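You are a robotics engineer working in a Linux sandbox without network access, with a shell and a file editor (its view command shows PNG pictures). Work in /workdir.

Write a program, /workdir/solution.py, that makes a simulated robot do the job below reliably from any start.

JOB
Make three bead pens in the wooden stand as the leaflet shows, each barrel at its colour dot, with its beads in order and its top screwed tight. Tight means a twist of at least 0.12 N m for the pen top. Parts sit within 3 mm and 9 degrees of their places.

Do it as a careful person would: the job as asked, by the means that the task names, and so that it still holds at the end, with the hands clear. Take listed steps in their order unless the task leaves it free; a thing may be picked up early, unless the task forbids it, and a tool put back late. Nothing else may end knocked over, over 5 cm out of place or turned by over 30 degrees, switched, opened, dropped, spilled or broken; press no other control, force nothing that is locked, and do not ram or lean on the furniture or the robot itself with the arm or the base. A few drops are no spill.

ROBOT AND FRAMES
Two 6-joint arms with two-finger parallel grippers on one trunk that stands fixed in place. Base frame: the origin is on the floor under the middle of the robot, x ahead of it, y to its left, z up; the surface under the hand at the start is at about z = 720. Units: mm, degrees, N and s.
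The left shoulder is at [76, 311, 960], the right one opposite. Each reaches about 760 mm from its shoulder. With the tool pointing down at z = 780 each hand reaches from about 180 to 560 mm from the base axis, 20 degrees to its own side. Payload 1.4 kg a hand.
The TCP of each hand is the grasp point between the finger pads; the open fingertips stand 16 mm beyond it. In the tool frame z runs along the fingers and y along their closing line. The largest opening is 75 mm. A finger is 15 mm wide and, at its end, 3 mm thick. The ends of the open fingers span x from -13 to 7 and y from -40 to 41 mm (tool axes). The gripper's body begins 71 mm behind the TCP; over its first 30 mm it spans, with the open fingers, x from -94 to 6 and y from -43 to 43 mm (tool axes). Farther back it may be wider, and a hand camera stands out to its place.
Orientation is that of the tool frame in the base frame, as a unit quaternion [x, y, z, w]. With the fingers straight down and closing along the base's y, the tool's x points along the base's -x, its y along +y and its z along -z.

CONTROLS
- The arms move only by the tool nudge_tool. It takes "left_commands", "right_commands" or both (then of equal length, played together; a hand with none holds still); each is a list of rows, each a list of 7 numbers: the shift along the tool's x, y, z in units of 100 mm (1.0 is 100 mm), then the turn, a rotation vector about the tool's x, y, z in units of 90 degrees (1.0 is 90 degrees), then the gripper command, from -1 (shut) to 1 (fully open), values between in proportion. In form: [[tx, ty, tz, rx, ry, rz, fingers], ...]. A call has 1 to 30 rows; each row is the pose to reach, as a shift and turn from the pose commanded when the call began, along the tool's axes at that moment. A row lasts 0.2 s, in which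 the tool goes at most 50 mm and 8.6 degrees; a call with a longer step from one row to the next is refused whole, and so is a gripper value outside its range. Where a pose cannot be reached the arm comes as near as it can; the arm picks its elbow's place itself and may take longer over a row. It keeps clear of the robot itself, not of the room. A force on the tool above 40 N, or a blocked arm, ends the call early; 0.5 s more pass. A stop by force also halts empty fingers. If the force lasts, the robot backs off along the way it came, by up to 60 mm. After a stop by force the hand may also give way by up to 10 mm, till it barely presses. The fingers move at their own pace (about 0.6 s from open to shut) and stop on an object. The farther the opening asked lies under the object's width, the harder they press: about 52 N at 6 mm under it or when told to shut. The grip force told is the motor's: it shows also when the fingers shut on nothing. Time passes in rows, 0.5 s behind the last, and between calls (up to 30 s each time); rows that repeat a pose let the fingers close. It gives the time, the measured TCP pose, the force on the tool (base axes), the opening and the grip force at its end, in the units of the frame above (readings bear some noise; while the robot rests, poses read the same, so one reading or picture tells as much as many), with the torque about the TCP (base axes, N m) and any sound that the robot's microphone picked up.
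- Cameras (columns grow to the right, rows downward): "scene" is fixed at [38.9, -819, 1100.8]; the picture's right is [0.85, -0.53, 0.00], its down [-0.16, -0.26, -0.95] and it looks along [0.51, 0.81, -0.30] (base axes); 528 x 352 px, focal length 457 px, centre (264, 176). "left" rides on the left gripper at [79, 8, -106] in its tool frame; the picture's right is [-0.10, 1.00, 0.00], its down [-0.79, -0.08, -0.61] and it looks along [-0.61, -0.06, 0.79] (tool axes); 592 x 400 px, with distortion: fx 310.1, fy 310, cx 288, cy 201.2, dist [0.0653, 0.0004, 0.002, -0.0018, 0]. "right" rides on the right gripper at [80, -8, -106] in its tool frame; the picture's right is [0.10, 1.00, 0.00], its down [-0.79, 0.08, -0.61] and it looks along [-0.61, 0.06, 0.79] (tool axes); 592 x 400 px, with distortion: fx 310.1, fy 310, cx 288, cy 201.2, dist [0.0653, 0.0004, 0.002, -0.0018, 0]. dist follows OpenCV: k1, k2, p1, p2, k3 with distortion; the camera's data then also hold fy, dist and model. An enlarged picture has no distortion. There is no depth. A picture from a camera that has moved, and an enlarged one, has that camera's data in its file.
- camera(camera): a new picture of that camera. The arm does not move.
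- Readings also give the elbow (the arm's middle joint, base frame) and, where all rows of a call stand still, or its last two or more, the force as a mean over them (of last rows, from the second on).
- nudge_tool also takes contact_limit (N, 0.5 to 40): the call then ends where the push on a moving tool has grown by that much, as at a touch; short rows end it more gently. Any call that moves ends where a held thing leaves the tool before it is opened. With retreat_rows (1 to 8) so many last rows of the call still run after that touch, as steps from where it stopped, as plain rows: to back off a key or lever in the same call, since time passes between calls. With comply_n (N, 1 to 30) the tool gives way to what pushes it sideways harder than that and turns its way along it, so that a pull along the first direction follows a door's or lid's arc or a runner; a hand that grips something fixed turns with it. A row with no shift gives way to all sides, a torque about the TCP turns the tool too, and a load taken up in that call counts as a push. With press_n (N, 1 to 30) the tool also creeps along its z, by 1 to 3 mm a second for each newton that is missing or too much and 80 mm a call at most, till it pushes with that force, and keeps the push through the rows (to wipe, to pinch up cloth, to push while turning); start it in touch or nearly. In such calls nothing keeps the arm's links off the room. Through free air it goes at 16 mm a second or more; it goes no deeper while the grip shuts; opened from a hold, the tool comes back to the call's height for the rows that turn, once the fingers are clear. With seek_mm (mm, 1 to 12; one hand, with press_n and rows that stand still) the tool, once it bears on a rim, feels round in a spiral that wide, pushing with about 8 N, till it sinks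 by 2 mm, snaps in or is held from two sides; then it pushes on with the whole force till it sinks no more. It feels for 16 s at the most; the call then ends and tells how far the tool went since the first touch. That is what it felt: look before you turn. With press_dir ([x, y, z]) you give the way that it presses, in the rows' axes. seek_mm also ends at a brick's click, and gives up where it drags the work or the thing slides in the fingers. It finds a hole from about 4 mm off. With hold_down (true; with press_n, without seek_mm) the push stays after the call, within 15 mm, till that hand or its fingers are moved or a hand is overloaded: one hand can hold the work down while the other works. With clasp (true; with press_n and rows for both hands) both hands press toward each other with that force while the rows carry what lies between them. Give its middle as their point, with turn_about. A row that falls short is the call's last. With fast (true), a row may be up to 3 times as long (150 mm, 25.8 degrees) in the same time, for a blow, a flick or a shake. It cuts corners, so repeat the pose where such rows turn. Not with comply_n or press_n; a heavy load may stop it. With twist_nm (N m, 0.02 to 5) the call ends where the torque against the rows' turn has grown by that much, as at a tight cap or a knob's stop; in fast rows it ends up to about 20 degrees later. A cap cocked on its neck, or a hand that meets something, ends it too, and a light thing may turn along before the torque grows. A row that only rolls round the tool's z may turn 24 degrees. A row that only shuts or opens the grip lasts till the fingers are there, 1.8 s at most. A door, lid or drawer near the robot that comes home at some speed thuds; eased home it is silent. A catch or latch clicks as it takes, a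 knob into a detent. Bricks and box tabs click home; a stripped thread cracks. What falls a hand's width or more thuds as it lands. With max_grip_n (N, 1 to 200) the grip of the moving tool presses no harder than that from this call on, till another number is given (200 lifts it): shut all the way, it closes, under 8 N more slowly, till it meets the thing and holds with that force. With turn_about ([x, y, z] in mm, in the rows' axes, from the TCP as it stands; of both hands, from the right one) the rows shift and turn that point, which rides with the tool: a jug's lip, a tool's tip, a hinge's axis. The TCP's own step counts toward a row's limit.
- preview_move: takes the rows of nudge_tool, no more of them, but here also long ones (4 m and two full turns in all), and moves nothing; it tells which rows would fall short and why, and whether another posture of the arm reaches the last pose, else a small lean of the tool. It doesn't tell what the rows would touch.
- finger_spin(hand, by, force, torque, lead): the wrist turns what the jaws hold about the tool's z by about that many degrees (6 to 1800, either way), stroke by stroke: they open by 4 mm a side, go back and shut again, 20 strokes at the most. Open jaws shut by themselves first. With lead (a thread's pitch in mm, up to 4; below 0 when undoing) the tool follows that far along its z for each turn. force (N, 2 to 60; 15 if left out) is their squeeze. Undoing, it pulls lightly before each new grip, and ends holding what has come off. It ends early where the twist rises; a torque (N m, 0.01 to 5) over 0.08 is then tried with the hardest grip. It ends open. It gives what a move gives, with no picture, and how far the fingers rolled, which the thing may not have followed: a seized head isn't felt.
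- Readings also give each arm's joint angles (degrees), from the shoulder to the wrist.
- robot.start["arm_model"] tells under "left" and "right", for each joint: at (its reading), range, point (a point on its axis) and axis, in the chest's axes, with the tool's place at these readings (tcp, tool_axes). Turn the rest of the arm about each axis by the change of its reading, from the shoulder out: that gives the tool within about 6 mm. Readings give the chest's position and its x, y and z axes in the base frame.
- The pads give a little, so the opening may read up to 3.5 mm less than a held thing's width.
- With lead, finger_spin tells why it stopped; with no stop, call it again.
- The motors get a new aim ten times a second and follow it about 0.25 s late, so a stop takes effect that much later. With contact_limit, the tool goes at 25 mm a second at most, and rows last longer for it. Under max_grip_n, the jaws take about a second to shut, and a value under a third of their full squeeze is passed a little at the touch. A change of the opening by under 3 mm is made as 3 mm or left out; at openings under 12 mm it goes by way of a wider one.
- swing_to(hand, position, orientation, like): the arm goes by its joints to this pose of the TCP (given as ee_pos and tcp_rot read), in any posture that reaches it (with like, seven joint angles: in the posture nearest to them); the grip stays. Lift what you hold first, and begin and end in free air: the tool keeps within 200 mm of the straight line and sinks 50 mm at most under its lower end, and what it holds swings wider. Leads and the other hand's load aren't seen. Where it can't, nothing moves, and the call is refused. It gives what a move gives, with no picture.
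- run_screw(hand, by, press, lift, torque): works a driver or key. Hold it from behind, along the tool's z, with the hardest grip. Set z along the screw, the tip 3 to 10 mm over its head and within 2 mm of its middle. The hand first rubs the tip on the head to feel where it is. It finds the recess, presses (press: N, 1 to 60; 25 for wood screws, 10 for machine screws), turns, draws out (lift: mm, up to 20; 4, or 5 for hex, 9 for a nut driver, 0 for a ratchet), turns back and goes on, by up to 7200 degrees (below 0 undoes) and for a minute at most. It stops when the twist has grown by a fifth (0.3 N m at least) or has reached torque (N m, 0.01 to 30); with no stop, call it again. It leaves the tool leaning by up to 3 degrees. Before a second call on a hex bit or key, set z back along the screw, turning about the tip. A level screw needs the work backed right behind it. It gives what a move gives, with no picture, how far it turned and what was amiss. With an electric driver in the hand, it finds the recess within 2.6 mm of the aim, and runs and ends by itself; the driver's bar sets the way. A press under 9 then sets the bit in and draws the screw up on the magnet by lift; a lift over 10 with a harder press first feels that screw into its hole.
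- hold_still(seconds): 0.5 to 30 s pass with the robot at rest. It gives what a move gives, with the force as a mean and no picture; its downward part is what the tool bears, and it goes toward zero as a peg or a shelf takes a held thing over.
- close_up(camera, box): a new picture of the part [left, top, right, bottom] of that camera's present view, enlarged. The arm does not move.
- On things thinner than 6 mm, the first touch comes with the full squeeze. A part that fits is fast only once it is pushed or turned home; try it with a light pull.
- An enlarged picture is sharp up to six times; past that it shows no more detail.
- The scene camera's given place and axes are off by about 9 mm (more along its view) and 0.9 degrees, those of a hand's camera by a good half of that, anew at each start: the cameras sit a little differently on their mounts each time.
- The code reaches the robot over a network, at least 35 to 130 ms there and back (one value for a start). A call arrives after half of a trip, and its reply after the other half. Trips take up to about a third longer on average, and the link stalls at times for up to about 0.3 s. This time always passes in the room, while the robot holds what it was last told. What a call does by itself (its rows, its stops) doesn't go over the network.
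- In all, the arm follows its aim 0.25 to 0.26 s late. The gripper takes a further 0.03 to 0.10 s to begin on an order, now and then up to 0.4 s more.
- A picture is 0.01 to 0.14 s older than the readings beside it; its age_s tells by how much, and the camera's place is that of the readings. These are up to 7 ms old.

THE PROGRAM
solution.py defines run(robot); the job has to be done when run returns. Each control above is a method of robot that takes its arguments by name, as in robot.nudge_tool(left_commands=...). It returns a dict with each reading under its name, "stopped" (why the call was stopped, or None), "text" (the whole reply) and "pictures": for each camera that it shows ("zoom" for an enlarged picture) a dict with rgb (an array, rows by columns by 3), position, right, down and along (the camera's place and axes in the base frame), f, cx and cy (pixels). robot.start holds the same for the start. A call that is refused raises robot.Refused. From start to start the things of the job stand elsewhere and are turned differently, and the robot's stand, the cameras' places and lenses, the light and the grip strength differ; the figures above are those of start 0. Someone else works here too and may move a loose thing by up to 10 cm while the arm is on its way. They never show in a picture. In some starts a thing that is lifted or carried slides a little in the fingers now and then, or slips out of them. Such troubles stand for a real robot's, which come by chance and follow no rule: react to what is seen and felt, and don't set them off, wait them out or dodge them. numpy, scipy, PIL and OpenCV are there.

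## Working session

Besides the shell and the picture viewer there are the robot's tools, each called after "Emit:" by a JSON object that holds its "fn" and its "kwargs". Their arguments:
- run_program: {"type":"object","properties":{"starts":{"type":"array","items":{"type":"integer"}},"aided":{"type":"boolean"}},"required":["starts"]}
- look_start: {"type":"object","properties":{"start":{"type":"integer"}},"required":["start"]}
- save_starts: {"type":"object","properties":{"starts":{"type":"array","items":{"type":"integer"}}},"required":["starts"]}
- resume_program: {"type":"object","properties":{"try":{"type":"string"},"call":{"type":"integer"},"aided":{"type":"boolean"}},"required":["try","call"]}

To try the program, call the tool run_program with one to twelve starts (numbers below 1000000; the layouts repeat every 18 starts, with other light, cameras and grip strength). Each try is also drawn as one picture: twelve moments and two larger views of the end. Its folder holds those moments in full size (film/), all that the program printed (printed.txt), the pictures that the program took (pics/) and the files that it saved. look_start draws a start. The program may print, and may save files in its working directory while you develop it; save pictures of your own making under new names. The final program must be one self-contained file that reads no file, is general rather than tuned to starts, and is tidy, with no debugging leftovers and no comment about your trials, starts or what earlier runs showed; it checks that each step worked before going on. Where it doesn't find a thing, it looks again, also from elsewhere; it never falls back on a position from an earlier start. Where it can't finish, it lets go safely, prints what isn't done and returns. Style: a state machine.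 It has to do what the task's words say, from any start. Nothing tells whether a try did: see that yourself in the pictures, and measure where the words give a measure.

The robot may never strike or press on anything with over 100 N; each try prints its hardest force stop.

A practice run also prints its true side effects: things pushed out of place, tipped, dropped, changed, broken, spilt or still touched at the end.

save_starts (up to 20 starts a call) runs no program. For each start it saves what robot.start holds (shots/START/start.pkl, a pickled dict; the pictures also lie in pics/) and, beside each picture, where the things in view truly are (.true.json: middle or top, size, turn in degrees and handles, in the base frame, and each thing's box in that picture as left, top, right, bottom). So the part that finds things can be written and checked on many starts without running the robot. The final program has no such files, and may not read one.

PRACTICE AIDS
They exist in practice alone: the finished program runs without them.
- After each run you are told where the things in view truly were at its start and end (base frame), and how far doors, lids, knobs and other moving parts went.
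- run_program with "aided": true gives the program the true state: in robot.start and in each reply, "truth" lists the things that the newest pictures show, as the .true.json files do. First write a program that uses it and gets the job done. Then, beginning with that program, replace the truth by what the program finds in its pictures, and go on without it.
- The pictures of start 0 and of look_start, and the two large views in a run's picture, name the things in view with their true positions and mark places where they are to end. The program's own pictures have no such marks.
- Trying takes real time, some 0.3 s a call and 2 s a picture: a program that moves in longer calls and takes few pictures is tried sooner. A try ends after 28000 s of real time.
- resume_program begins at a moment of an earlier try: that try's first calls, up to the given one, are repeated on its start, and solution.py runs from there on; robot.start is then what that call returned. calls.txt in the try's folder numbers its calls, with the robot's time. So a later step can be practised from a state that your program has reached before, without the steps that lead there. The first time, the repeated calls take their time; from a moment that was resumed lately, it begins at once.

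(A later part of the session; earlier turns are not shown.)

```bash
cd /workdir; ls; ls src dev runs; wc -l src/*.py dev/*.py
```

```text
__pycache__
b.sh
dev
mont.py
pics
runs
shots
solution.py
src
start0
dev:
an1.py
an2.py
arm0.py
cal.pkl
calls.py
d1.py
d2.py
d3.py
data.py
devlib.py
e1.py
hooks.py
jl.py
kin.py
lib0.py
pics.py
r1.py
sheet.py
t_barrel.py
t_barrel0.py
t_bead.py
t_motion.py
t_screw.py
t_survey.py
t_survey2.py

runs:
002_start1
003_start0
004_start0
005_start0
006_start0
007_start0
008_start0
008_start8
009_start0
009_start1
009_start4
009_start8
010_start0
010_start1
010_start2
011_start0
011_start13
011_start15
011_start16
011_start17
011_start2
011_start3
011_start5
011_start9
012_start15
012_start3
012_start6
013_start3
014_start3
015_start3
016_start3
017_start0
017_start15
018_start0
019_start11
020_start11
021_start11
022_start11
023_start11
024_start15

src:
00_head.py
05_things.py
10_arm.py
20_view.py
30_find.py
40_calibrate.py
50_room.py
55_grips.py
60_survey.py
    73 src/00_head.py
    85 src/05_things.py
   329 src/10_arm.py
   157 src/20_view.py
   213 src/30_find.py
    81 src/40_calibrate.py
   183 src/50_room.py
    60 src/55_grips.py
   148 src/60_survey.py
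    32 dev/an1.py
    42 dev/an2.py
    33 dev/arm0.py
     7 dev/calls.py
    25 dev/d1.py
    35 dev/d2.py
    22 dev/d3.py
    52 dev/data.py
    61 dev/devlib.py
    16 dev/e1.py
    65 dev/hooks.py
     9 dev/jl.py
    26 dev/kin.py
    35 dev/lib0.py
    11 dev/pics.py
    25 dev/r1.py
    12 dev/sheet.py
    53 dev/t_barrel.py
    36 dev/t_barrel0.py
    91 dev/t_bead.py
    21 dev/t_motion.py
    14 dev/t_screw.py
    17 dev/t_survey.py
     9 dev/t_survey2.py
  2078 total
```

```bash
cd /workdir; cat src/00_head.py src/05_things.py src/10_arm.py
```

```text
"""Makes three bead pens in the wooden stand, in the order of the leaflet.

Units are mm and degrees, in the robot's base frame.
"""
import itertools
from dataclasses import dataclass, field
from functools import cached_property

import cv2
import numpy as np
from scipy.spatial import cKDTree
from scipy.spatial.transform import Rotation

UP = np.array([0.0, 0.0, 1.0])


class Trouble(Exception):
    """A step did not work; the state machine decides what follows."""


def unit(v):
    return v / np.linalg.norm(v, axis=-1, keepdims=True)


def wrap(angle, period=360.0):
    return (angle + period / 2) % period - period / 2


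def heading(v):
    return np.degrees(np.arctan2(v[..., 1], v[..., 0]))


def level(angle):
    """The level unit vector with this heading."""
    a = np.radians(angle)
    return np.stack([np.cos(a), np.sin(a), np.zeros_like(a)], axis=-1)


def turn(axis, angle):
    """Rotation matrices about one unit axis, for one angle or many."""
    x, y, z = axis
    cross = np.array([[0, -z, y], [z, 0, -x], [-y, x, 0]])
    a = np.radians(np.asarray(angle, float))[..., None, None]
    return np.eye(3) + np.sin(a) * cross + (1 - np.cos(a)) * (cross @ cross)


def spin(rotvec):
    return Rotation.from_rotvec(rotvec, degrees=True).as_matrix()


def rotvec(matrix):
    return Rotation.from_matrix(matrix).as_rotvec(degrees=True)


def frame(axis):
    """The least turn that takes the upright to this axis."""
    hinge = np.cross(UP, axis) + [1e-9, 0, 0]
    return turn(unit(hinge), np.degrees(np.arccos(np.clip(axis[2], -1, 1))))


def circle(radius, z=0.0, count=24, start=0.0):
    return radius * level(start + np.arange(count) * 360 / count) + z * UP


def attitude(yaw, tilt):
    """Tool axes with level jaws and the fingers leaning from straight down toward the heading yaw."""
    return turn(UP, yaw) @ turn((0, -1, 0), tilt) @ np.diag([-1.0, 1.0, -1.0])


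def yaw_and_tilt(axes):
    yaw = heading(axes[:, 1]) - 90
    return wrap(yaw), np.degrees(np.arctan2(axes[:, 2] @ level(yaw), -axes[2, 2]))


# ---------------------------------------------------------------- the things of the job

TABLE_Z = 720.0
MAT_Z = 726.0
BENCH = np.array([[140.0, -640.0], [760.0, 640.0]])


@dataclass(frozen=True)
class Shape:
    """A part with its axis along z: the profile lists (radius, height above its middle)."""
    width: float
    height: float
    profile: tuple
    sides: int = 24

    def hull(self, facing=0.0):
        return np.vstack([circle(r, z, self.sides, facing + 180 / self.sides) for r, z in self.profile])

    @property
    def mouth(self):
        """How far from the middle the bore begins."""
        return self.height / 2 - 0.7


def mirrored(*profile):
    return tuple((r, side * z) for r, z in profile for side in (1, -1))


ROUND = Shape(16.0, 14.0, mirrored((8, 0), (7.7, 2.1), (6.9, 4.0), (5.6, 5.7), (3.9, 7)))
FACETED = Shape(16.0, 14.0, mirrored((9.2, 1.0), (5.0, 7)), 6)
FLAT = Shape(18.0, 8.0, mirrored((9, 1.4), (7.4, 2.9), (4.5, 4)))
CAP = Shape(12.0, 14.0, ((6.1, -7), (6.1, 4.3), (5.5, 5.8), (4.2, 7)), 12)
BORE = 1.9

# Shape and colour (relative to the mat) of each kind of loose part.
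KINDS = {
    "white": (ROUND, (0.98, 1.02, 1.12)),
    "red": (ROUND, (0.80, 0.15, 0.17)),
    "blue": (ROUND, (0.20, 0.39, 0.89)),
    "yellow": (ROUND, (0.98, 0.89, 0.22)),
    "green": (ROUND, (0.29, 0.66, 0.35)),
    "pink": (FACETED, (0.99, 0.62, 0.86)),
    "teal": (FACETED, (0.16, 0.60, 0.65)),
    "purple": (FACETED, (0.52, 0.29, 0.84)),
    "gold": (FLAT, (0.99, 0.90, 0.46)),
    "black": (FLAT, (0.21, 0.21, 0.24)),
    "top": (CAP, (0.85, 0.83, 0.86)),
}

# What goes on each barrel, from the bottom up.
LEAFLET = {
    "pink": ("white", "pink", "gold", "red", "top"),
    "teal": ("blue", "gold", "white", "teal", "top"),
    "purple": ("purple", "yellow", "green", "black", "top"),
}

STAND_TOP_Z = 766.0
SOCKET_FLOOR_Z = 732.0
SOCKET_RADIUS = 5.25
SOCKET_PITCH = 70.0
DOT_FROM_SOCKET = np.array([-27.0, 0.0, -15.0])
BARREL_RADIUS = 5.0
BARREL_LENGTH = 84.0
ROD_RADIUS = 1.5
ROD_LENGTH = 56.0
COLLAR = 4.0

# Corners of what is fixed round the stand: x and y from its middle, z from the floor.
MAT = np.array([[-162, -419, TABLE_Z - 50], [116, 419, MAT_Z]])
TABLE = np.array([[-208, -900, TABLE_Z - 50], [400, 900, TABLE_Z]])
FIXTURES = np.array([
    [[-28, -106, MAT_Z], [28, 106, STAND_TOP_Z]],
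    [[-35, -112, MAT_Z], [35, 112, MAT_Z + 10]],
    [[64, -347, MAT_Z], [96, -193, MAT_Z + 24]],
    [[-90, 480, TABLE_Z], [170, 720, TABLE_Z + 110]],
    [[215, -900, TABLE_Z], [600, 900, TABLE_Z + 380]],
])
RACK = np.array([80.0, -270.0, MAT_Z])
PEDESTAL = np.array([[-200, -380, 0], [150, 380, 745]])

# A finger in the tool's frame: the rear corner of its tip, and (z, x of its front edge, thickness) up to its root.
FINGERTIP = np.array([6.0, 1.4, 16.0])
FINGER = ((16, -5, 3), (12, -9, 4), (7, -14, 5.5), (0, -21, 7), (-7, -28, 9.5), (-14, -35, 13), (-21, -42, 16.5),
          (-29, -51, 20), (-36, -61, 23), (-44, -78, 27), (-51, -92, 29), (-62, -92, 29))

# ---------------------------------------------------------------- arms

JOINTS = [0, 1, 3, 4, 5, 6]
BACKLASH = np.array([0.15, 0.04, 0.03, 0.03, 0.07, 0.05])
FRICTION_LAG = np.array([0.40, 1.20, 0.70, 0.85, 0.70, 0.70])
PULSE_LIMIT = np.array([0.0, 0.55, 0.45, 0.55, 0.55, 0.55])
FULL_OPENING = 75.0


class Chain:
    """Kinematics of one arm; every method takes one set of joint angles or many."""

    def __init__(self, model, chest, chest_axes):
        self.zero = np.array(model["at"])[JOINTS]
        self.limits = np.array(model["range"])[JOINTS]
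        self.points = chest + np.array(model["point"])[JOINTS] @ chest_axes
        self.axes = unit(np.array(model["axis"])[JOINTS] @ chest_axes)
        self.tcp = chest + np.array(model["tcp"]) @ chest_axes
        self.tool = Rotation.from_matrix((np.array(model["tool_axes"]) @ chest_axes).T).as_matrix()
        self.base = self.points[0] * [1, 1, 0]

    def links(self, q):
        rot, shift = np.broadcast_to(np.eye(3), q.shape[:-1] + (3, 3)), 0.0
        axes, points = [], []
        for j in range(6):
            axes.append(rot @ self.axes[j])
            points.append(rot @ self.points[j] + shift)
            rot = rot @ turn(self.axes[j], q[..., j] - self.zero[j])
            shift = points[j] - rot @ self.points[j]
        return rot @ self.tcp + shift, rot @ self.tool, np.stack(axes, -2), np.stack(points, -2)

    def pose(self, q):
        return self.links(q)[:2]

    def jacobian(self, q, point=np.zeros(3)):
        """Shift (mm) of a point of the tool and turn (degrees) of the tool per degree of each joint."""
        p, rot, axes, points = self.links(q)
        arms = (p + rot @ point)[..., None, :] - points
        return np.concatenate([np.radians(np.cross(axes, arms)), axes], -1).swapaxes(-1, -2)

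    def load(self, q):
        """Rough torque of gravity on each joint, N m."""
        p, rot, axes, points = self.links(q)
        masses = [(1, 1.2, points[..., 1:3, :].mean(-2)), (2, 1.0, points[..., 2:4, :].mean(-2)),
                  (3, 0.45, points[..., 4, :]), (5, 1.0, p + rot @ [-35.0, 0.0, -110.0])]
        return sum((np.arange(6) <= last) * (axes * np.cross(at[..., None, :] - points, -UP)).sum(-1) * kg
                   for last, kg, at in masses) * 9.81e-3

    def solve(self, p, rot):
        """Elbow-up joint angles for tool poses, and by how much they miss."""
        p, rot = np.asarray(p, float), np.asarray(rot, float)
        shape = np.broadcast_shapes(p.shape[:-1], rot.shape[:-2])
        q = np.broadcast_to([0.0, 25.0, 95.0, 30.0, 90.0, 0.0], shape + (6,)).copy()
        q[..., 0] = self.axes[0, 2] * heading(p - 120 * rot[..., 2] - self.base)
        weight = np.array([1, 1, 1, 4, 4, 4.0])
        for _ in range(40):
            at, axes = self.pose(q)
            twist = rotvec((rot @ axes.swapaxes(-1, -2)).reshape(-1, 3, 3)).reshape(shape + (3,))
            miss = np.concatenate([p - at, twist], -1) * weight
            if np.abs(miss).max() < 0.01:
                break
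            jac = self.jacobian(q) * weight[:, None]
            normal = jac.swapaxes(-1, -2) @ jac + 0.02 * np.eye(6)
            step = np.linalg.solve(normal, jac.swapaxes(-1, -2) @ miss[..., None])[..., 0]
            step *= 25 / np.maximum(np.abs(step).max(-1, keepdims=True), 25)
            q = np.clip(q + step, self.limits[:, 0], self.limits[:, 1])
        return q, np.linalg.norm(miss, axis=-1)


class Arm:
    """One arm with its gripper, driven joint by joint so that friction and sag can be made up for.

    q are the joint readings, aim the commanded joint angles, and errors the
    calibrated differences between the readings and the true arm.
    """

    # Joint offsets, joint flex, tool shift, camera shift, camera turn.
    USUAL_ERRORS = np.r_[np.zeros(6), 0, 0.04, 0.04, 0.3, 0.3, 0, np.zeros(9)]
    ERROR_SPREAD = np.r_[[0.7, 0.8, 1.0, 2.0, 2.0, 2.5], [1e-3, 0.05, 0.05, 0.4, 0.6, 1e-3],
                         [0.8] * 3, [6.0] * 3, [0.8] * 3]

    def __init__(self, robot, side):
        self.robot, self.side = robot, side
        self.sign = 1 if side == "left" else -1
        start = robot.start
        self.chain = Chain(start["arm_model"][side], np.array(start["chest position"]),
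                           np.array(start["chest axes"]))
        picture = start["pictures"][side]
        self.lens = {key: picture[key] for key in ("f", "cx", "cy")}
        self.frame_size = np.array(picture["rgb"].shape[1::-1])
        self.mount_at = self.chain.tool.T @ (picture["position"] - self.chain.tcp)
        self.mount_axes = self.chain.tool.T @ camera_axes(picture)
        self.white = np.array([205.0, 197.0, 185.0])
        self.errors = self.USUAL_ERRORS.copy()
        self.lag = np.array([-FRICTION_LAG, FRICTION_LAG])
        self.kick = np.zeros((2, 6))
        self.slack = np.zeros(6)
        self.q = self.chain.zero.copy()
        self.aim = self.q.copy()
        self.in_step = False
        self.read(start)
        self.opening = self.width

    # ---- readings

    def read(self, reply):
        self.reply = reply
        self.width = reply[self.side + "_grip_width"]
        self.squeeze = reply[self.side + "_grip_force"]
        self.force = np.array(reply[self.side + "_force"])
        angles = np.array(reply[self.side + "_joint angles"])[JOINTS]
        axes = Rotation.from_quat(reply[self.side + "_tcp_rot"]).as_matrix()
        self.note(self.fit_joints(angles, np.array(reply[self.side + "_ee_pos"]), axes, 0.04))

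    def fit_joints(self, angles, p, axes, angle_noise):
        at, rot = self.chain.pose(angles)
        design = np.vstack([self.chain.jacobian(angles) / 0.06, np.eye(6) / angle_noise])
        miss = np.r_[p - at, rotvec(axes @ rot.T), np.zeros(6)] / 0.06
        return angles + np.linalg.lstsq(design, miss, rcond=None)[0]

    def note(self, q):
        self.slack = np.clip(self.slack + q - self.q, -BACKLASH, BACKLASH)
        self.q = q

    def bend(self, q, errors=None):
        errors = self.errors if errors is None else errors
        return errors[:6] + errors[6:12] * self.chain.load(q)

    def true_pose(self, q, errors=None):
        errors = self.errors if errors is None else errors
        p, rot = self.chain.pose(q + self.bend(q, errors))
        return p + rot @ errors[12:15], rot

    def camera_pose(self, q, errors=None):
        errors = self.errors if errors is None else errors
        p, rot = self.true_pose(q, errors)
        return p + rot @ (self.mount_at + errors[15:18]), rot @ self.mount_axes @ spin(errors[18:21])

    def pose(self):
        return self.true_pose(self.q - self.slack)

    def locate(self, point):
        p, rot = self.pose()
        return p + rot @ point

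    def joints_for(self, p, rot):
        q, miss = self.chain.solve(p - rot @ self.errors[12:15], rot)
        return q - self.bend(q), miss

    # ---- commands

    def rows(self, aims):
        p0, rot0 = self.chain.pose(self.aim)
        p, rot = self.chain.pose(np.asarray(aims))
        jaws = np.full(len(p), np.clip(2 * self.opening / FULL_OPENING - 1, -1, 1))
        return np.c_[(p - p0) @ rot0 / 100, rotvec(rot0.T @ rot) / 90, jaws].tolist()

    def resync(self):
        """Makes the commanded pose known again, after a call that ended early or fell short."""
        aim = self.q + self.lag.mean(0)
        p, rot = self.chain.pose(aim)
        try:
            self.read(self.robot.swing_to(hand=self.side, position=p.tolist(),
                                          orientation=Rotation.from_matrix(rot).as_quat().tolist(),
                                          like=np.insert(aim, 2, 0).tolist()))
        except self.robot.Refused:
            pass
        self.aim, self.in_step = aim, True

    def play(self, aims, **options):
        """Runs the joint aims as rows; tells whether all of them were reached."""
        if not self.in_step:
            self.resync()
        aims = np.clip(aims, self.chain.limits[:, 0] + 0.2, self.chain.limits[:, 1] - 0.2)
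        rows, last = [], self.aim
        for aim in aims:
            (p0, p1), (rot0, rot1) = self.chain.pose(np.array([last, aim]))
            count = int(max(np.linalg.norm(p1 - p0) / 45, np.linalg.norm(rotvec(rot0.T @ rot1)) / 7.8)) + 1
            rows += [last + (aim - last) * k / count for k in range(1, count + 1)]
            last = aim
        for first in range(0, len(rows), 30):
            batch = rows[first:first + 30]
            reply = self.robot.nudge_tool(**{self.side + "_commands": self.rows(batch)}, **options)
            self.aim = batch[-1]
            self.read(reply)
            if reply["stopped"] or "out of reach" in reply["text"]:
                self.in_step = False
                return False
        return True

    def follow(self, path, **options):
        """Follows a joint path, leading each joint by its friction lag."""
        aims, at, way = [], self.q.copy(), np.zeros(6)
        for q in path:
            moves = np.abs(q - at) > 0.2
            way = np.where(moves, np.sign(q - at), way)
            at = np.where(moves, q, at)
            aims.append(q + self.lead(way))
        before = self.q
        if not self.play(aims + [aims[-1]] * 2, **options):
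            return False
        for j in np.flatnonzero(way):
            if len(path) < 3 or abs(path[-1][j] - path[-3][j]) > 0.3:
                if abs(self.q[j] - before[j]) > 0.3:
                    self.learn(j, way[j], self.aim[j] - self.q[j], 0.4)
                    self.slack[j] = way[j] * BACKLASH[j]
        return True

    def lead(self, way):
        return self.lag.mean(0) + way * (self.lag[1] - self.lag[0]) / 2

    def learn(self, j, way, lag, rate):
        change = rate * np.clip(lag - self.lag[int(way > 0), j], -0.8, 0.8)
        self.lag[int(way > 0), j] += change
        self.lag[int(way < 0), j] += change / 2
        middle, half = self.lag[:, j].mean(), np.ptp(self.lag[:, j]) / 2
        self.lag[:, j] = middle + np.array([-1, 1]) * np.clip(half, 0.5 * FRICTION_LAG[j], 1.7 * FRICTION_LAG[j])

    def resting_aim(self):
        """The nearest aim at which no joint is about to slip."""
        middle, half = self.lag.mean(0), (self.lag[1] - self.lag[0]) / 2
        return self.q + middle + np.clip(self.aim - self.q - middle, -0.3 * half, 0.3 * half)

    def trim(self, step):
        """Turns joints by small steps: a short pulse makes a stuck joint slip only a little."""
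        way, before = np.sign(step), self.q
        side = (way > 0).astype(int), np.arange(6)
        rest, edge = self.resting_aim(), self.q + self.lead(way)
        large = np.abs(step) > PULSE_LIMIT
        small = (way != 0) & ~large
        pulse = rest + (edge + way * self.kick[side] + step - rest) / 0.62
        held = np.where(large, edge + step - 0.08 * way * FRICTION_LAG, rest)
        after = np.where(large, edge + step - 0.4 * way * FRICTION_LAG, rest + step / 2)
        aims = [held] * (3 * large.any()) + [np.where(small, pulse, held), after, after]
        if not self.play(aims):
            return False
        moved = (self.q - before) * way
        for j in np.flatnonzero(large):
            self.learn(j, way[j], held[j] - self.q[j], 0.5)
        short = np.where(moved < 0.04, 0.18, np.clip(0.6 * (np.abs(step) - moved), -0.25, 0.1))
        self.kick[side] = np.clip(self.kick[side] + small * short, -0.6, 0.8)
        for j in np.flatnonzero((way == 0) & (np.abs(self.q - before) > 0.12)):
            self.lag[:, j] -= np.clip(self.q[j] - before[j], -0.25, 0.25)
        return True

    def settle(self, goal, axes, point=np.zeros(3), way=UP, across=0.6, along=1.0, tries=14):
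        """Brings a point of the tool to goal, within one tolerance along way and one across it."""
        scale = np.eye(6) / 2.5
        scale[:3, :3] = np.outer(way, way) / along + (np.eye(3) - np.outer(way, way)) / across
        effort = np.array([5.0, 2.5, 2.5, 0.8, 0.6, 1.0])
        least = np.array([0.25, 0.08, 0.12, 0.04, 0.04, 0.4])
        for _ in range(tries):
            p, rot = self.pose()
            miss = scale @ np.r_[goal - p - rot @ point, rotvec(axes @ rot.T)]
            rise = miss[:3] @ way
            if max(np.linalg.norm(miss[:3] - rise * way), abs(rise), np.abs(miss[3:]).max() / 1.3) < 1:
                return True
            jac = scale @ self.chain.jacobian(self.q, point)
            free = np.ones(6, bool)
            while True:
                step = np.linalg.solve((jac * free).T @ (jac * free) + np.diag(0.1 * effort ** 2),
                                       (jac * free).T @ miss)
                worth = np.where(free, np.abs(step) / least, np.inf)
                if worth.min() > 1 or free.sum() == 1:
                    break
                free[worth.argmin()] = False
            if not self.trim(step + np.sign(step) * BACKLASH - free * self.slack):
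                return False
        return False

    def arc(self, point, q=None):
        """How a point of the tool moves when the shoulder alone lowers it by 1 mm."""
        way = self.chain.jacobian(self.q if q is None else q, point)[:3, 1]
        return way / -way[2]

    def dip(self, depth, point, pace=2.5, again=False):
        """Lowers a point of the tool by the shoulder alone, so that no other joint slips; tells how far it went."""
        shoulder, height = np.arange(6) == 1, self.locate(point)[2]
        step = shoulder * depth / -self.chain.jacobian(self.q, point)[2, 1]
        edge = self.aim if again else np.where(shoulder, self.q + self.lead(np.sign(step)), self.resting_aim())
        shares = np.linspace(0, 1, int(abs(depth) / pace) + 2)[1:]
        self.play([edge + share * step for share in np.r_[shares, 1.0]])
        return height - self.locate(point)[2]

    def route(self, stops, pace=25.0):
        """Joint path through (position, yaw, tilt) stops, curving round the arm's base, and its misses."""
        def polar(p, yaw, tilt):
            out = p - self.chain.base
            return np.array([np.hypot(*out[:2]), heading(out), p[2], wrap(yaw - heading(out)), tilt])

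        p, rot = self.pose()
        last, knots = polar(p, *yaw_and_tilt(rot)), []
        for stop in stops:
            knot = polar(*stop)
            change = knot - last
            length = np.linalg.norm([change[0], np.radians(change[1]) * knot[0], change[2]])
            count = int(max(length / pace, np.hypot(change[1] + change[3], change[4]) / 5.5)) + 1
            knots += [last + change * k / count for k in range(1, count + 1)]
            last = knot
        radius, azimuth, z, yaw, tilt = np.array(knots).T
        points = self.chain.base + radius[:, None] * level(azimuth) + z[:, None] * UP
        return self.joints_for(points, attitude(azimuth + yaw, tilt))

    def go(self, *stops, pace=25.0, **options):
        return self.follow(self.route(stops, pace)[0], **options)

    def grip(self, opening, **options):
        self.opening = opening
        return self.play([self.resting_aim()] * 3, **options)

    # ---- pictures

    def look(self, zoom=1.0, at=None, centre=None):
        """A picture without distortion, enlarged round a point of the room or a pixel of the full view."""
        half = self.frame_size / zoom / 2
        if at is not None:
            p, axes = self.camera_pose(self.q - self.slack)
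            local = (at - p) @ axes
            centre = [self.lens["cx"], self.lens["cy"]] + self.lens["f"] * local[:2] / max(local[2], 1.0)
        centre = np.clip(half if centre is None else centre, half, self.frame_size - half)
        box = np.rint(np.r_[centre - half, centre + half]).astype(int).tolist()
        picture = self.robot.close_up(camera=self.side, box=box)["pictures"]["zoom"]
        return View(self, self.q - self.slack, picture)


def camera_axes(picture):
    return Rotation.from_matrix(np.c_[picture["right"], picture["down"], picture["along"]]).as_matrix()
```

```bash
cd /workdir; cat src/20_view.py src/30_find.py src/40_calibrate.py
```

```text
# ---------------------------------------------------------------- pictures

class View:
    """A picture of a hand camera, placed in the room by that arm's present calibration."""

    def __init__(self, arm, q, picture):
        self.arm, self.q = arm, q
        self.rgb = np.asarray(picture["rgb"])
        self.f = picture["f"]
        self.centre = np.array([picture["cx"], picture["cy"]]) - 0.5
        self.size = np.array(self.rgb.shape[1::-1])
        self.place()

    def place(self):
        self.at, self.axes = self.arm.camera_pose(self.q)

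    def project(self, points):
        local = (points - self.at) @ self.axes
        return self.centre + self.f * local[..., :2] / np.maximum(local[..., 2:], 1.0)

    def ray(self, pixels):
        flat = (np.asarray(pixels, float) - self.centre) / self.f
        return unit(np.concatenate([flat, np.ones_like(flat[..., :1])], -1) @ self.axes.T)

    def on_level(self, pixels, z):
        ray = self.ray(pixels)
        return self.at + ray * ((z - self.at[2]) / np.minimum(ray[..., 2:], -1e-3))

    def scale(self, point):
        """Pixels per mm at a point."""
        return self.f / np.maximum((point - self.at) @ self.axes[:, 2], 1.0)

    def shows(self, points, margin=0.0):
        """Whether points lie in the picture, with a margin in mm."""
        pixels, border = self.project(points), margin * self.scale(points)[..., None]
        return np.all((pixels >= border) & (pixels <= self.size - 1 - border), axis=-1)

    def warp(self, corner, across, down, shape):
        """The picture on a flat grid of the room, in units of the mat's colour."""
        lens = np.array([[self.f, 0, self.centre[0]], [0, self.f, self.centre[1]], [0, 0, 1]])
        grid = lens @ self.axes.T @ np.c_[across, down, corner - self.at]
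        middle = corner + across * shape[0] / 2 + down * shape[1] / 2
        shrink = self.scale(middle) * np.linalg.norm(across)
        rgb = self.rgb.astype(np.float32)
        if shrink > 1.3:
            rgb = cv2.GaussianBlur(rgb, (0, 0), 0.4 * shrink)
        flat = cv2.warpPerspective(rgb, grid, tuple(int(n) for n in shape),
                                   flags=cv2.INTER_LINEAR | cv2.WARP_INVERSE_MAP, borderMode=cv2.BORDER_REPLICATE)
        return flat / np.float32(self.arm.white)


class Plan:
    """A view laid onto a level plane of the room."""

    def __init__(self, view, z, detail, bounds=BENCH):
        self.view, self.detail = view, detail
        corners = view.on_level(np.array([[0, 0], [1, 0], [0, 1], [1, 1]]) * (view.size - 1), z)[:, :2]
        low, high = np.clip(corners.min(0), *bounds), np.clip(corners.max(0), *bounds)
        self.corner = np.r_[low, z]
        shape = np.maximum((high - low) * detail, 8)
        self.image = view.warp(self.corner, np.array([1, 0, 0]) / detail, np.array([0, 1, 0]) / detail, shape)

    def points(self, columns, rows):
        return self.corner + np.stack([columns, rows, np.zeros_like(rows)], -1) / self.detail

    def peaks(self, score, least, apart, margin):
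        """The places of the score's peaks, the highest first."""
        size = 2 * int(apart * self.detail) + 1
        rows, columns = np.nonzero((score > least) & (score >= cv2.dilate(score, np.ones((size, size)))))
        order = np.argsort(-score[rows, columns])
        points = self.points(columns[order], rows[order])
        return points[self.view.shows(points, margin)]


class Patch:
    """The part of a view round a point, seen square on, upright and at a fixed scale.

    Places in it are given in mm to the right of and above that point.
    """

    def __init__(self, view, point, half=(20.0, 20.0), detail=4.0):
        self.view, self.point, self.detail = view, point, detail
        self.distance = np.linalg.norm(point - view.at)
        self.along = (point - view.at) / self.distance
        self.right = unit(np.cross(self.along, UP))
        self.up = np.cross(self.right, self.along)
        self.middle = np.rint(np.array(half) * detail)
        self.image = view.warp(self.room(self.middle * [-1, 1] / detail), self.right / detail,
                               -self.up / detail, 2 * self.middle + 1)

    def room(self, places):
        return self.point + places[..., :1] * self.right + places[..., 1:] * self.up

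    def flat(self, points):
        out = points - self.view.at
        return np.stack([out @ self.right, out @ self.up], -1) * (self.distance / (out @ self.along))[..., None]

    def pixel(self, places):
        return self.view.project(self.room(places))

    def sample(self, places, image=None):
        image = self.image if image is None else image
        grid = np.float32(self.middle + places * [1, -1] * self.detail).reshape(1, -1, 2)
        values = cv2.remap(image, grid, None, cv2.INTER_LINEAR, borderMode=cv2.BORDER_REPLICATE)
        return values.reshape(places.shape[:-1] + image.shape[2:])

    def blurred(self, mm):
        return cv2.GaussianBlur(self.image, (0, 0), mm * self.detail)

    def shifted(self, image, places, reach):
        """For each place the square of the image round it."""
        span = int(reach * self.detail)
        padded = np.pad(image, [(span, span)] * 2 + [(0, 0)] * (image.ndim - 2), mode="edge")
        at = np.clip(np.rint(self.middle + places * [1, -1] * self.detail), 0, 2 * self.middle).astype(int)
        return np.array([padded[row:row + 2 * span + 1, column:column + 2 * span + 1] for column, row in at])

    def summit(self, score):
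        """The shift at which a square of scores is highest, and that score."""
        at, best = summit(score)
        return (at - len(score) // 2) * [1, -1] / self.detail, best

    @cached_property
    def slopes(self):
        """The structure tensor of the colours (right-right, right-up, up-up)."""
        down, across = np.gradient(self.blurred(1 / self.detail) * self.detail, axis=(0, 1))
        return np.stack([(across * across).mean(-1), -(across * down).mean(-1), (down * down).mean(-1)], -1)

    def match(self, places, normals, reach, faint=0.04):
        """The shift at which an outline lies best on the edges, and the share of it that does."""
        xx, xy, yy = np.moveaxis(self.shifted(self.slopes, places, reach), -1, 0)
        nx, ny = np.float32(normals).T[:, :, None, None]
        square = nx * nx * xx + 2 * nx * ny * xy + ny * ny * yy
        strength = np.sqrt(xx + yy)
        straight = np.clip(3 * square / (xx + yy + 1e-9) - 2, 0, 1)
        return self.summit((straight * strength / (strength + faint)).mean(0))


def summit(score):
    """Column and row of the highest score, between the pixels, and that score."""
    row, column = np.unravel_index(score.argmax(), score.shape)
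    near = np.pad(score, 1, mode="reflect")[row:row + 3, column:column + 3]
    fine = [(a - c) / min(2 * (a - 2 * b + c), -1e-9) for a, b, c in (near[1], near[:, 1])]
    return np.array([column, row]) + fine, score[row, column]


def rim(places, count=56):
    """Evenly spaced points on the convex outline of places, and their outward normals."""
    hull = cv2.convexHull(np.float32(places))[:, 0].astype(float)
    hull = np.vstack([hull, hull[:1]])
    run = np.r_[0, np.cumsum(np.linalg.norm(np.diff(hull, axis=0), axis=1))]

    def walk(lead):
        stops = (np.arange(count) + lead) % count * run[-1] / count
        return np.c_[np.interp(stops, run, hull[:, 0]), np.interp(stops, run, hull[:, 1])]

    return walk(0), unit(walk(0.4) - walk(-0.4)) @ np.array([[0, -1], [1, 0]])

# ---------------------------------------------------------------- finding things in a view

@dataclass
class Seen:
    """A thing in a view: anchor is the point of it that shows at pixel."""
    kind: str
    view: View
    pixel: np.ndarray
    anchor: np.ndarray
    score: float
    axis: np.ndarray = None


def mat_colour(views):
    pixels = np.vstack([view.rgb[::4, ::4].reshape(-1, 3) for view in views]).astype(float)
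    plain = (pixels.min(1) > 0.72 * pixels.max(1)) & (pixels.max(1) > 70)
    return np.median(pixels[plain], 0)


def colour_gap(colours, reference):
    """How unlike two colours are, with little weight on their brightness."""
    gap = np.log(colours + 0.15) - np.log(np.asarray(reference) + 0.15)
    shade = gap.mean(-1, keepdims=True)
    return np.linalg.norm(gap - 0.72 * shade, axis=-1)


def likeness(colours, reference):
    """1 where the hue and depth of a colour are the reference's, 0 for greys and other hues."""
    tint, wanted = (np.log(c + 0.15) - np.log(c + 0.15).mean(-1, keepdims=True)
                    for c in (colours, np.float32(reference)))
    share = tint @ wanted / (wanted @ wanted)
    stray = np.linalg.norm(tint - share[..., None] * wanted, axis=-1) / np.linalg.norm(wanted)
    return np.clip(share - 0.8 * stray, 0, 0.7) / 0.7


def dark_spots(view, z, radius, least):
    """Places on a level where a dark disc of this radius has a brighter ring all round it."""
    plan = Plan(view, z, 4 / radius)
    light = np.log(cv2.GaussianBlur(plan.image.max(-1), (0, 0), 1.5) + 0.06)
    ring = np.zeros((15, 15), np.uint8)
    cv2.circle(ring, (7, 7), 7, 1)
    return plan.peaks(cv2.erode(light, ring) - light, least, 2 * radius, 1.8 * radius)


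def lumps(view):
    """Places on the mat where something small and compact shows."""
    plan = Plan(view, MAT_Z + 7, 1.5)
    down, across = np.gradient(cv2.GaussianBlur(plan.image, (0, 0), 0.8), axis=(0, 1))
    xx, xy, yy = (cv2.GaussianBlur((a * b).mean(-1), (0, 0), 7) for a, b in
                  ((across, across), (across, down), (down, down)))
    return plan.peaks(np.sqrt(np.abs((xx + yy) / 2 - np.hypot((xx - yy) / 2, xy))), 0.008, 8, 6)


def hole_in(patch, mouth, radius, reach):
    """Where a dark upright hole near mouth shows in the patch, and how much darker than its rim it is."""
    def ring(size):
        return patch.flat(mouth + circle(size * radius, count=20))

    light = patch.blurred(radius / 8).max(-1)
    inner, outer = (patch.shifted(np.sqrt(light), ring(size), reach).mean(0) for size in (0.75, 1.3))
    shift, _ = patch.summit(outer - inner)
    dark, bright = (patch.sample(ring(size) + shift, light) + 0.06 for size in (0.5, 1.7))
    return patch.flat(mouth) + shift, np.log(np.quantile(bright, 0.1) / np.median(dark))


def fit_outline(patch, centre, shape, reach, axes=np.eye(3)):
    """The shift, the score and the facing at which a part's outline fits best."""
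    facings = np.arange(0, 60, 10) if shape is FACETED else [0]
    return max((patch.match(*rim(patch.flat(centre + shape.hull(facing) @ axes.T)), reach) + (facing,)
                for facing in facings), key=lambda fit: fit[1])


def body_colour(patch, place, radius):
    return np.median(patch.sample(place + np.vstack([circle(k * radius)[:, :2] for k in (0.4, 0.6, 0.8)])), 0)


def upright_bead(view, mouth):
    """The bead whose hole shows near mouth, or None."""
    patch = Patch(view, mouth, (20, 22))
    place, depth = hole_in(patch, mouth, BORE, 1.5)
    if depth < 0.5:
        return None
    pixel, best = patch.pixel(place), None
    colour = body_colour(patch, place + patch.flat(mouth - 5 * UP), 6.5)
    for kind, (shape, reference) in KINDS.items():
        gap = colour_gap(colour, reference)
        if gap < 0.45 and shape is not CAP:
            anchor = view.on_level(pixel, MAT_Z + shape.height / 2 + shape.mouth)
            score = fit_outline(patch, anchor - shape.mouth * UP, shape, 0.75)[1] - 0.35 * gap
            if best is None or score > best.score:
                best = Seen(kind, view, pixel, anchor, score, UP)
    return best if best and best.score > 0.3 and view.shows(best.anchor - 4 * UP, 6) else None


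def upright_beads(view):
    beads = (upright_bead(view, mouth) for mouth in dark_spots(view, MAT_Z + 12, BORE, 0.25)[:25])
    return [bead for bead in beads if bead]


def top_near(view, centre, reach):
    """A pen top, upright or lying, by its outline and its mirroring skin; or None."""
    patch = Patch(view, centre, (14 + reach, 15 + reach))
    shift, score, _ = fit_outline(patch, centre, CAP, reach)
    skin = patch.sample(shift + np.vstack([circle(r)[:, :2] for r in (1.5, 3, 4.5)]))
    light = skin.mean(-1)
    if score < 0.27 or light.std() < 0.14 * light.mean() or colour_gap(np.median(skin, 0), KINDS["top"][1]) > 0.32:
        return None
    axis = UP
    for lying in level(np.arange(0, 180, 15)):
        fit = fit_outline(patch, centre, CAP, reach, frame(lying))
        if fit[1] > score + 0.02 * (axis is UP):
            (shift, score, _), axis = fit, lying
    pixel = patch.pixel(shift)
    if score < 0.38 or not view.shows(patch.room(shift), 8):
        return None
    return Seen("top", view, pixel, view.on_level(pixel, centre[2]), score, axis)


def likest(colour, kinds, most):
    """The kind that has this colour, or None."""
    gap, kind = min((colour_gap(colour, KINDS[kind][1]), kind) for kind in kinds)
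    return kind if gap < most else None


def sockets(view):
    """The holes of the stand, each named after the colour of its dot."""
    found = []
    for mouth in dark_spots(view, STAND_TOP_Z - 1, SOCKET_RADIUS, 0.6)[:8]:
        patch = Patch(view, mouth, (30, 45))
        place, depth = hole_in(patch, mouth, SOCKET_RADIUS, 2.5)
        wood = patch.sample(place + patch.flat(mouth + circle(13.0)))
        if depth < 0.7 or np.quantile(colour_gap(wood, (1.0, 0.72, 0.42)), 0.8) > 0.3:
            continue
        pixel = patch.pixel(place)
        anchor = view.on_level(pixel, STAND_TOP_Z - 1)
        dot = anchor + DOT_FROM_SOCKET + np.linspace(-14, 14, 15)[:, None] * UP
        colours = patch.sample(patch.flat(dot))
        colour = np.median(colours[np.argsort(colours[:, 2] / colours.sum(1))[-5:]], 0)
        kind = likest(colour * 0.9 / colour.max(), LEAFLET, 0.5)
        if kind and view.shows(dot[7], 5):
            found.append(Seen(kind + " socket", view, pixel, anchor, depth))
    return found


def barrel_near(view, kind, neck, reach):
    """An upright barrel, measured at its neck, where its colour ends under the collar; or None."""
    patch = Patch(view, neck - 12 * UP, (12 + reach, 26 + reach))
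    ahead = unit(patch.along * [1, 1, 0])
    outward = np.vstack([np.repeat([patch.right, -patch.right], 10, 0),
                         level(heading(-ahead) + np.linspace(-55, 55, 10))])
    heights = np.r_[np.tile(np.linspace(-30, -2, 10), 2), np.zeros(10)]
    places = patch.flat(neck + BARREL_RADIUS * outward + heights[:, None] * UP)
    normals = np.vstack([np.repeat([[1, 0], [-1, 0]], 10, 0), np.tile([0, 1], (10, 1))])
    like = likeness(patch.blurred(0.15), KINDS[kind][1])
    inner, outer = (patch.shifted(like, places + k * normals, reach) for k in (-0.9, 0.9))
    shift, step = patch.summit((inner - outer).mean(0))
    body = patch.sample(patch.flat(neck - np.arange(8, 32, 3)[:, None] * UP) + shift, like)
    if step < 0.25 or np.median(body) < 0.5 or not view.shows(neck, 8):
        return None
    pixel = patch.pixel(patch.flat(neck) + shift)
    return Seen(kind + " barrel", view, pixel, view.on_level(pixel, neck[2]), step)


def barrels_near(view, neck):
    """The upright barrels that have their necks level with this one and within 150 mm of it."""
    plan = Plan(view, neck[2], 1.0, neck[:2] + [[-150], [150]])
    levels = [view.warp(plan.corner - down * UP, *np.eye(3)[:2], plan.image.shape[1::-1])
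              for down in (-12, 6, 14, 22, 30, 38)]
    found = []
    for kind in LEAFLET:
        like = [likeness(image, KINDS[kind][1]) for image in levels]
        score = cv2.GaussianBlur(np.min(like[1:], 0) - like[0], (0, 0), 1.5)
        barrels = [barrel_near(view, kind, point, 8) for point in plan.peaks(score, 0.3, 20, 8)[:3]]
        found += sorted(filter(None, barrels), key=lambda seen: seen.score)[-1:]
    return found


def fingertip(view, side, width):
    """One fingertip against a light ground; its anchor is in the tool's frame."""
    detail = 6
    tip = FINGERTIP * [1, side, 1] + [0, side * width / 2, 0]
    p, rot = view.arm.true_pose(view.q)
    corner, outward, back = p + rot @ (tip + [0, -20 * side, 26]), side * rot[:, 1] / detail, -rot[:, 2] / detail
    light = view.warp(corner, outward, back, (40 * detail, 52 * detail)).max(-1)
    ground = cv2.dilate(cv2.GaussianBlur(light, (0, 0), 2), np.ones((15, 15)))
    dark = np.clip((0.85 - light / np.maximum(ground, 0.5)) / 0.55, 0, 1)
    _, labels = cv2.connectedComponents(np.uint8(dark > 0.5))
    dark *= cv2.dilate(np.uint8(np.isin(labels, labels[-1]) & (labels > 0)), np.ones((7, 7)))
    y, z = np.meshgrid(np.arange(-30, 31) / detail, np.arange(-24, 31) / detail)
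    wedge = np.clip(0.5 + 2.5 * np.minimum.reduce([z, 1.4 + 0.28 * z - y, 1.4 + 0.12 * z + y]), 0, 1)
    misfit = cv2.matchTemplate(dark, np.float32(wedge), cv2.TM_SQDIFF) / wedge.sum()
    (column, row), score = summit(-misfit)
    if score < -0.25:
        return None
    return Seen("tip", view, view.project(corner + (column + 30) * outward + (row + 24) * back), tip, 1 + score)


def rod_near(view, tip, length, reach):
    """The end of an upright rod, measured sideways only, on the length that is bare; or None."""
    patch = Patch(view, tip, (7 + reach, length + 4), detail=8.0)
    across = np.arange(-reach - 3.5, reach + 3.51, 1 / patch.detail)
    heights = patch.flat(tip - np.linspace(2, length, 24)[:, None] * UP)[:, 1]
    image, fits = patch.blurred(0.12), []
    for lean in np.arange(-0.07, 0.071, 0.01) if length > 15 else [0.0]:
        places = np.stack(np.broadcast_arrays(across + lean * heights[:, None], heights[:, None]), -1)
        slope = np.gradient(patch.sample(places, image), axis=1) * patch.detail
        edge = np.sqrt(np.linalg.norm(np.median(slope, 0), axis=-1))
        template = np.interp(np.abs(np.arange(-28, 29)), [0, 9, 12, 15, 18, 28], [0, 0, 1, 0, -0.15, -0.15])
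        (column, _), score = summit(np.correlate(edge, template / 6)[None])
        fits.append((score, column / patch.detail - reach))
    score, offset = max(fits)
    return Seen("rod", view, patch.pixel(np.array([offset, 0])), tip, score) if score > 0.15 else None

# ---------------------------------------------------------------- calibration

@dataclass(eq=False)
class Mark:
    """A point that stands still in the room, at a height known to within leeway."""
    at: np.ndarray
    leeway: float
    z: float = field(init=False)

    def __post_init__(self):
        self.at, self.z = np.array(self.at), self.at[2]


class Calibration:
    """Fits the errors of both arms and the places of marks to all that the cameras saw."""

    def __init__(self, arms):
        self.arms = arms
        self.sightings = []
        self.spans = []

    def add(self, seen, mark=None, noise=0.4):
        """Notes a sighting of a mark or, without one, of a point of the camera's own hand."""
        view = seen.view
        slope = (seen.pixel - view.centre) / view.f
        self.sightings.append((view.arm, view.q, slope, mark, seen.anchor, noise))

    def solve(self, rounds=4):
        marks = list(dict.fromkeys(s[3] for s in self.sightings if s[3] is not None))
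        count = len(Arm.USUAL_ERRORS)
        first = count * len(self.arms)
        prior = np.r_[np.tile(Arm.USUAL_ERRORS, len(self.arms)), np.ravel([(*m.at[:2], m.z) for m in marks])]
        spread = np.r_[np.tile(Arm.ERROR_SPREAD, len(self.arms)), np.ravel([(100, 100, m.leeway) for m in marks])]
        x = np.r_[np.ravel([arm.errors for arm in self.arms]), np.ravel([m.at for m in marks])]
        for _ in range(rounds):
            firmness = 1 / (spread ** 2 + (prior - x) ** 2 / 6)
            normal, pull = np.diag(firmness), (prior - x) * firmness
            self.misses = []
            for k, arm in enumerate(self.arms):
                own = [s for s in self.sightings if s[0] is arm]
                if own:
                    columns = np.array([first + 3 * marks.index(s[3]) if s[3] else -1 for s in own])
                    miss, jac = self.linearise(arm, own, x, slice(k * count, (k + 1) * count), columns)
                    weight = np.repeat(1 / (1 + (miss ** 2).sum(1) / 4), 2)
                    normal += jac.T @ (jac * weight[:, None])
                    pull -= jac.T @ (miss.ravel() * weight)
                    self.misses.append(miss)
            for a, b, length in self.spans:
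                i, j = (first + 3 * marks.index(mark) for mark in (a, b))
                between, row = x[j:j + 3] - x[i:i + 3], np.zeros(len(x))
                row[i:i + 3], row[j:j + 3] = -unit(between), unit(between)
                normal += np.outer(row, row) / 0.1 ** 2
                pull += row * (length - np.linalg.norm(between)) / 0.1 ** 2
            x = x + np.linalg.solve(normal, pull)
        for k, arm in enumerate(self.arms):
            arm.errors = x[k * count:(k + 1) * count]
        for mark, at in zip(marks, x[first:].reshape(-1, 3)):
            mark.at = at

    @staticmethod
    def linearise(arm, sightings, x, errors, columns):
        """The misses of one arm's sightings, in units of their noise, and how they change with x."""
        _, q, slopes, _, anchors, noise = (np.array(column) for column in zip(*sightings))
        fixed = columns >= 0
        spots = x[columns[:, None] + np.arange(3)]

        def misses(values, shift=0.0):
            p, rot = arm.true_pose(q, values)
            at, axes = arm.camera_pose(q, values)
            points = np.where(fixed[:, None], spots + shift, p + np.einsum("nij,nj->ni", rot, anchors))
            local = np.einsum("ni,nij->nj", points - at, axes)
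            return (local[:, :2] - slopes * local[:, 2:]) / (noise * np.sqrt(1 + (slopes ** 2).sum(1)))[:, None]

        miss = misses(x[errors])
        jac = np.zeros(miss.shape + x.shape)
        for k, step in enumerate(np.eye(len(x[errors])) * 1e-3):
            jac[:, :, errors.start + k] = (misses(x[errors] + step) - miss) * 1e3
        for k, step in enumerate(np.eye(3)):
            jac[fixed, :, columns[fixed] + k] = (misses(x[errors], step) - miss)[fixed]
        return miss, jac.reshape(-1, len(x))
```

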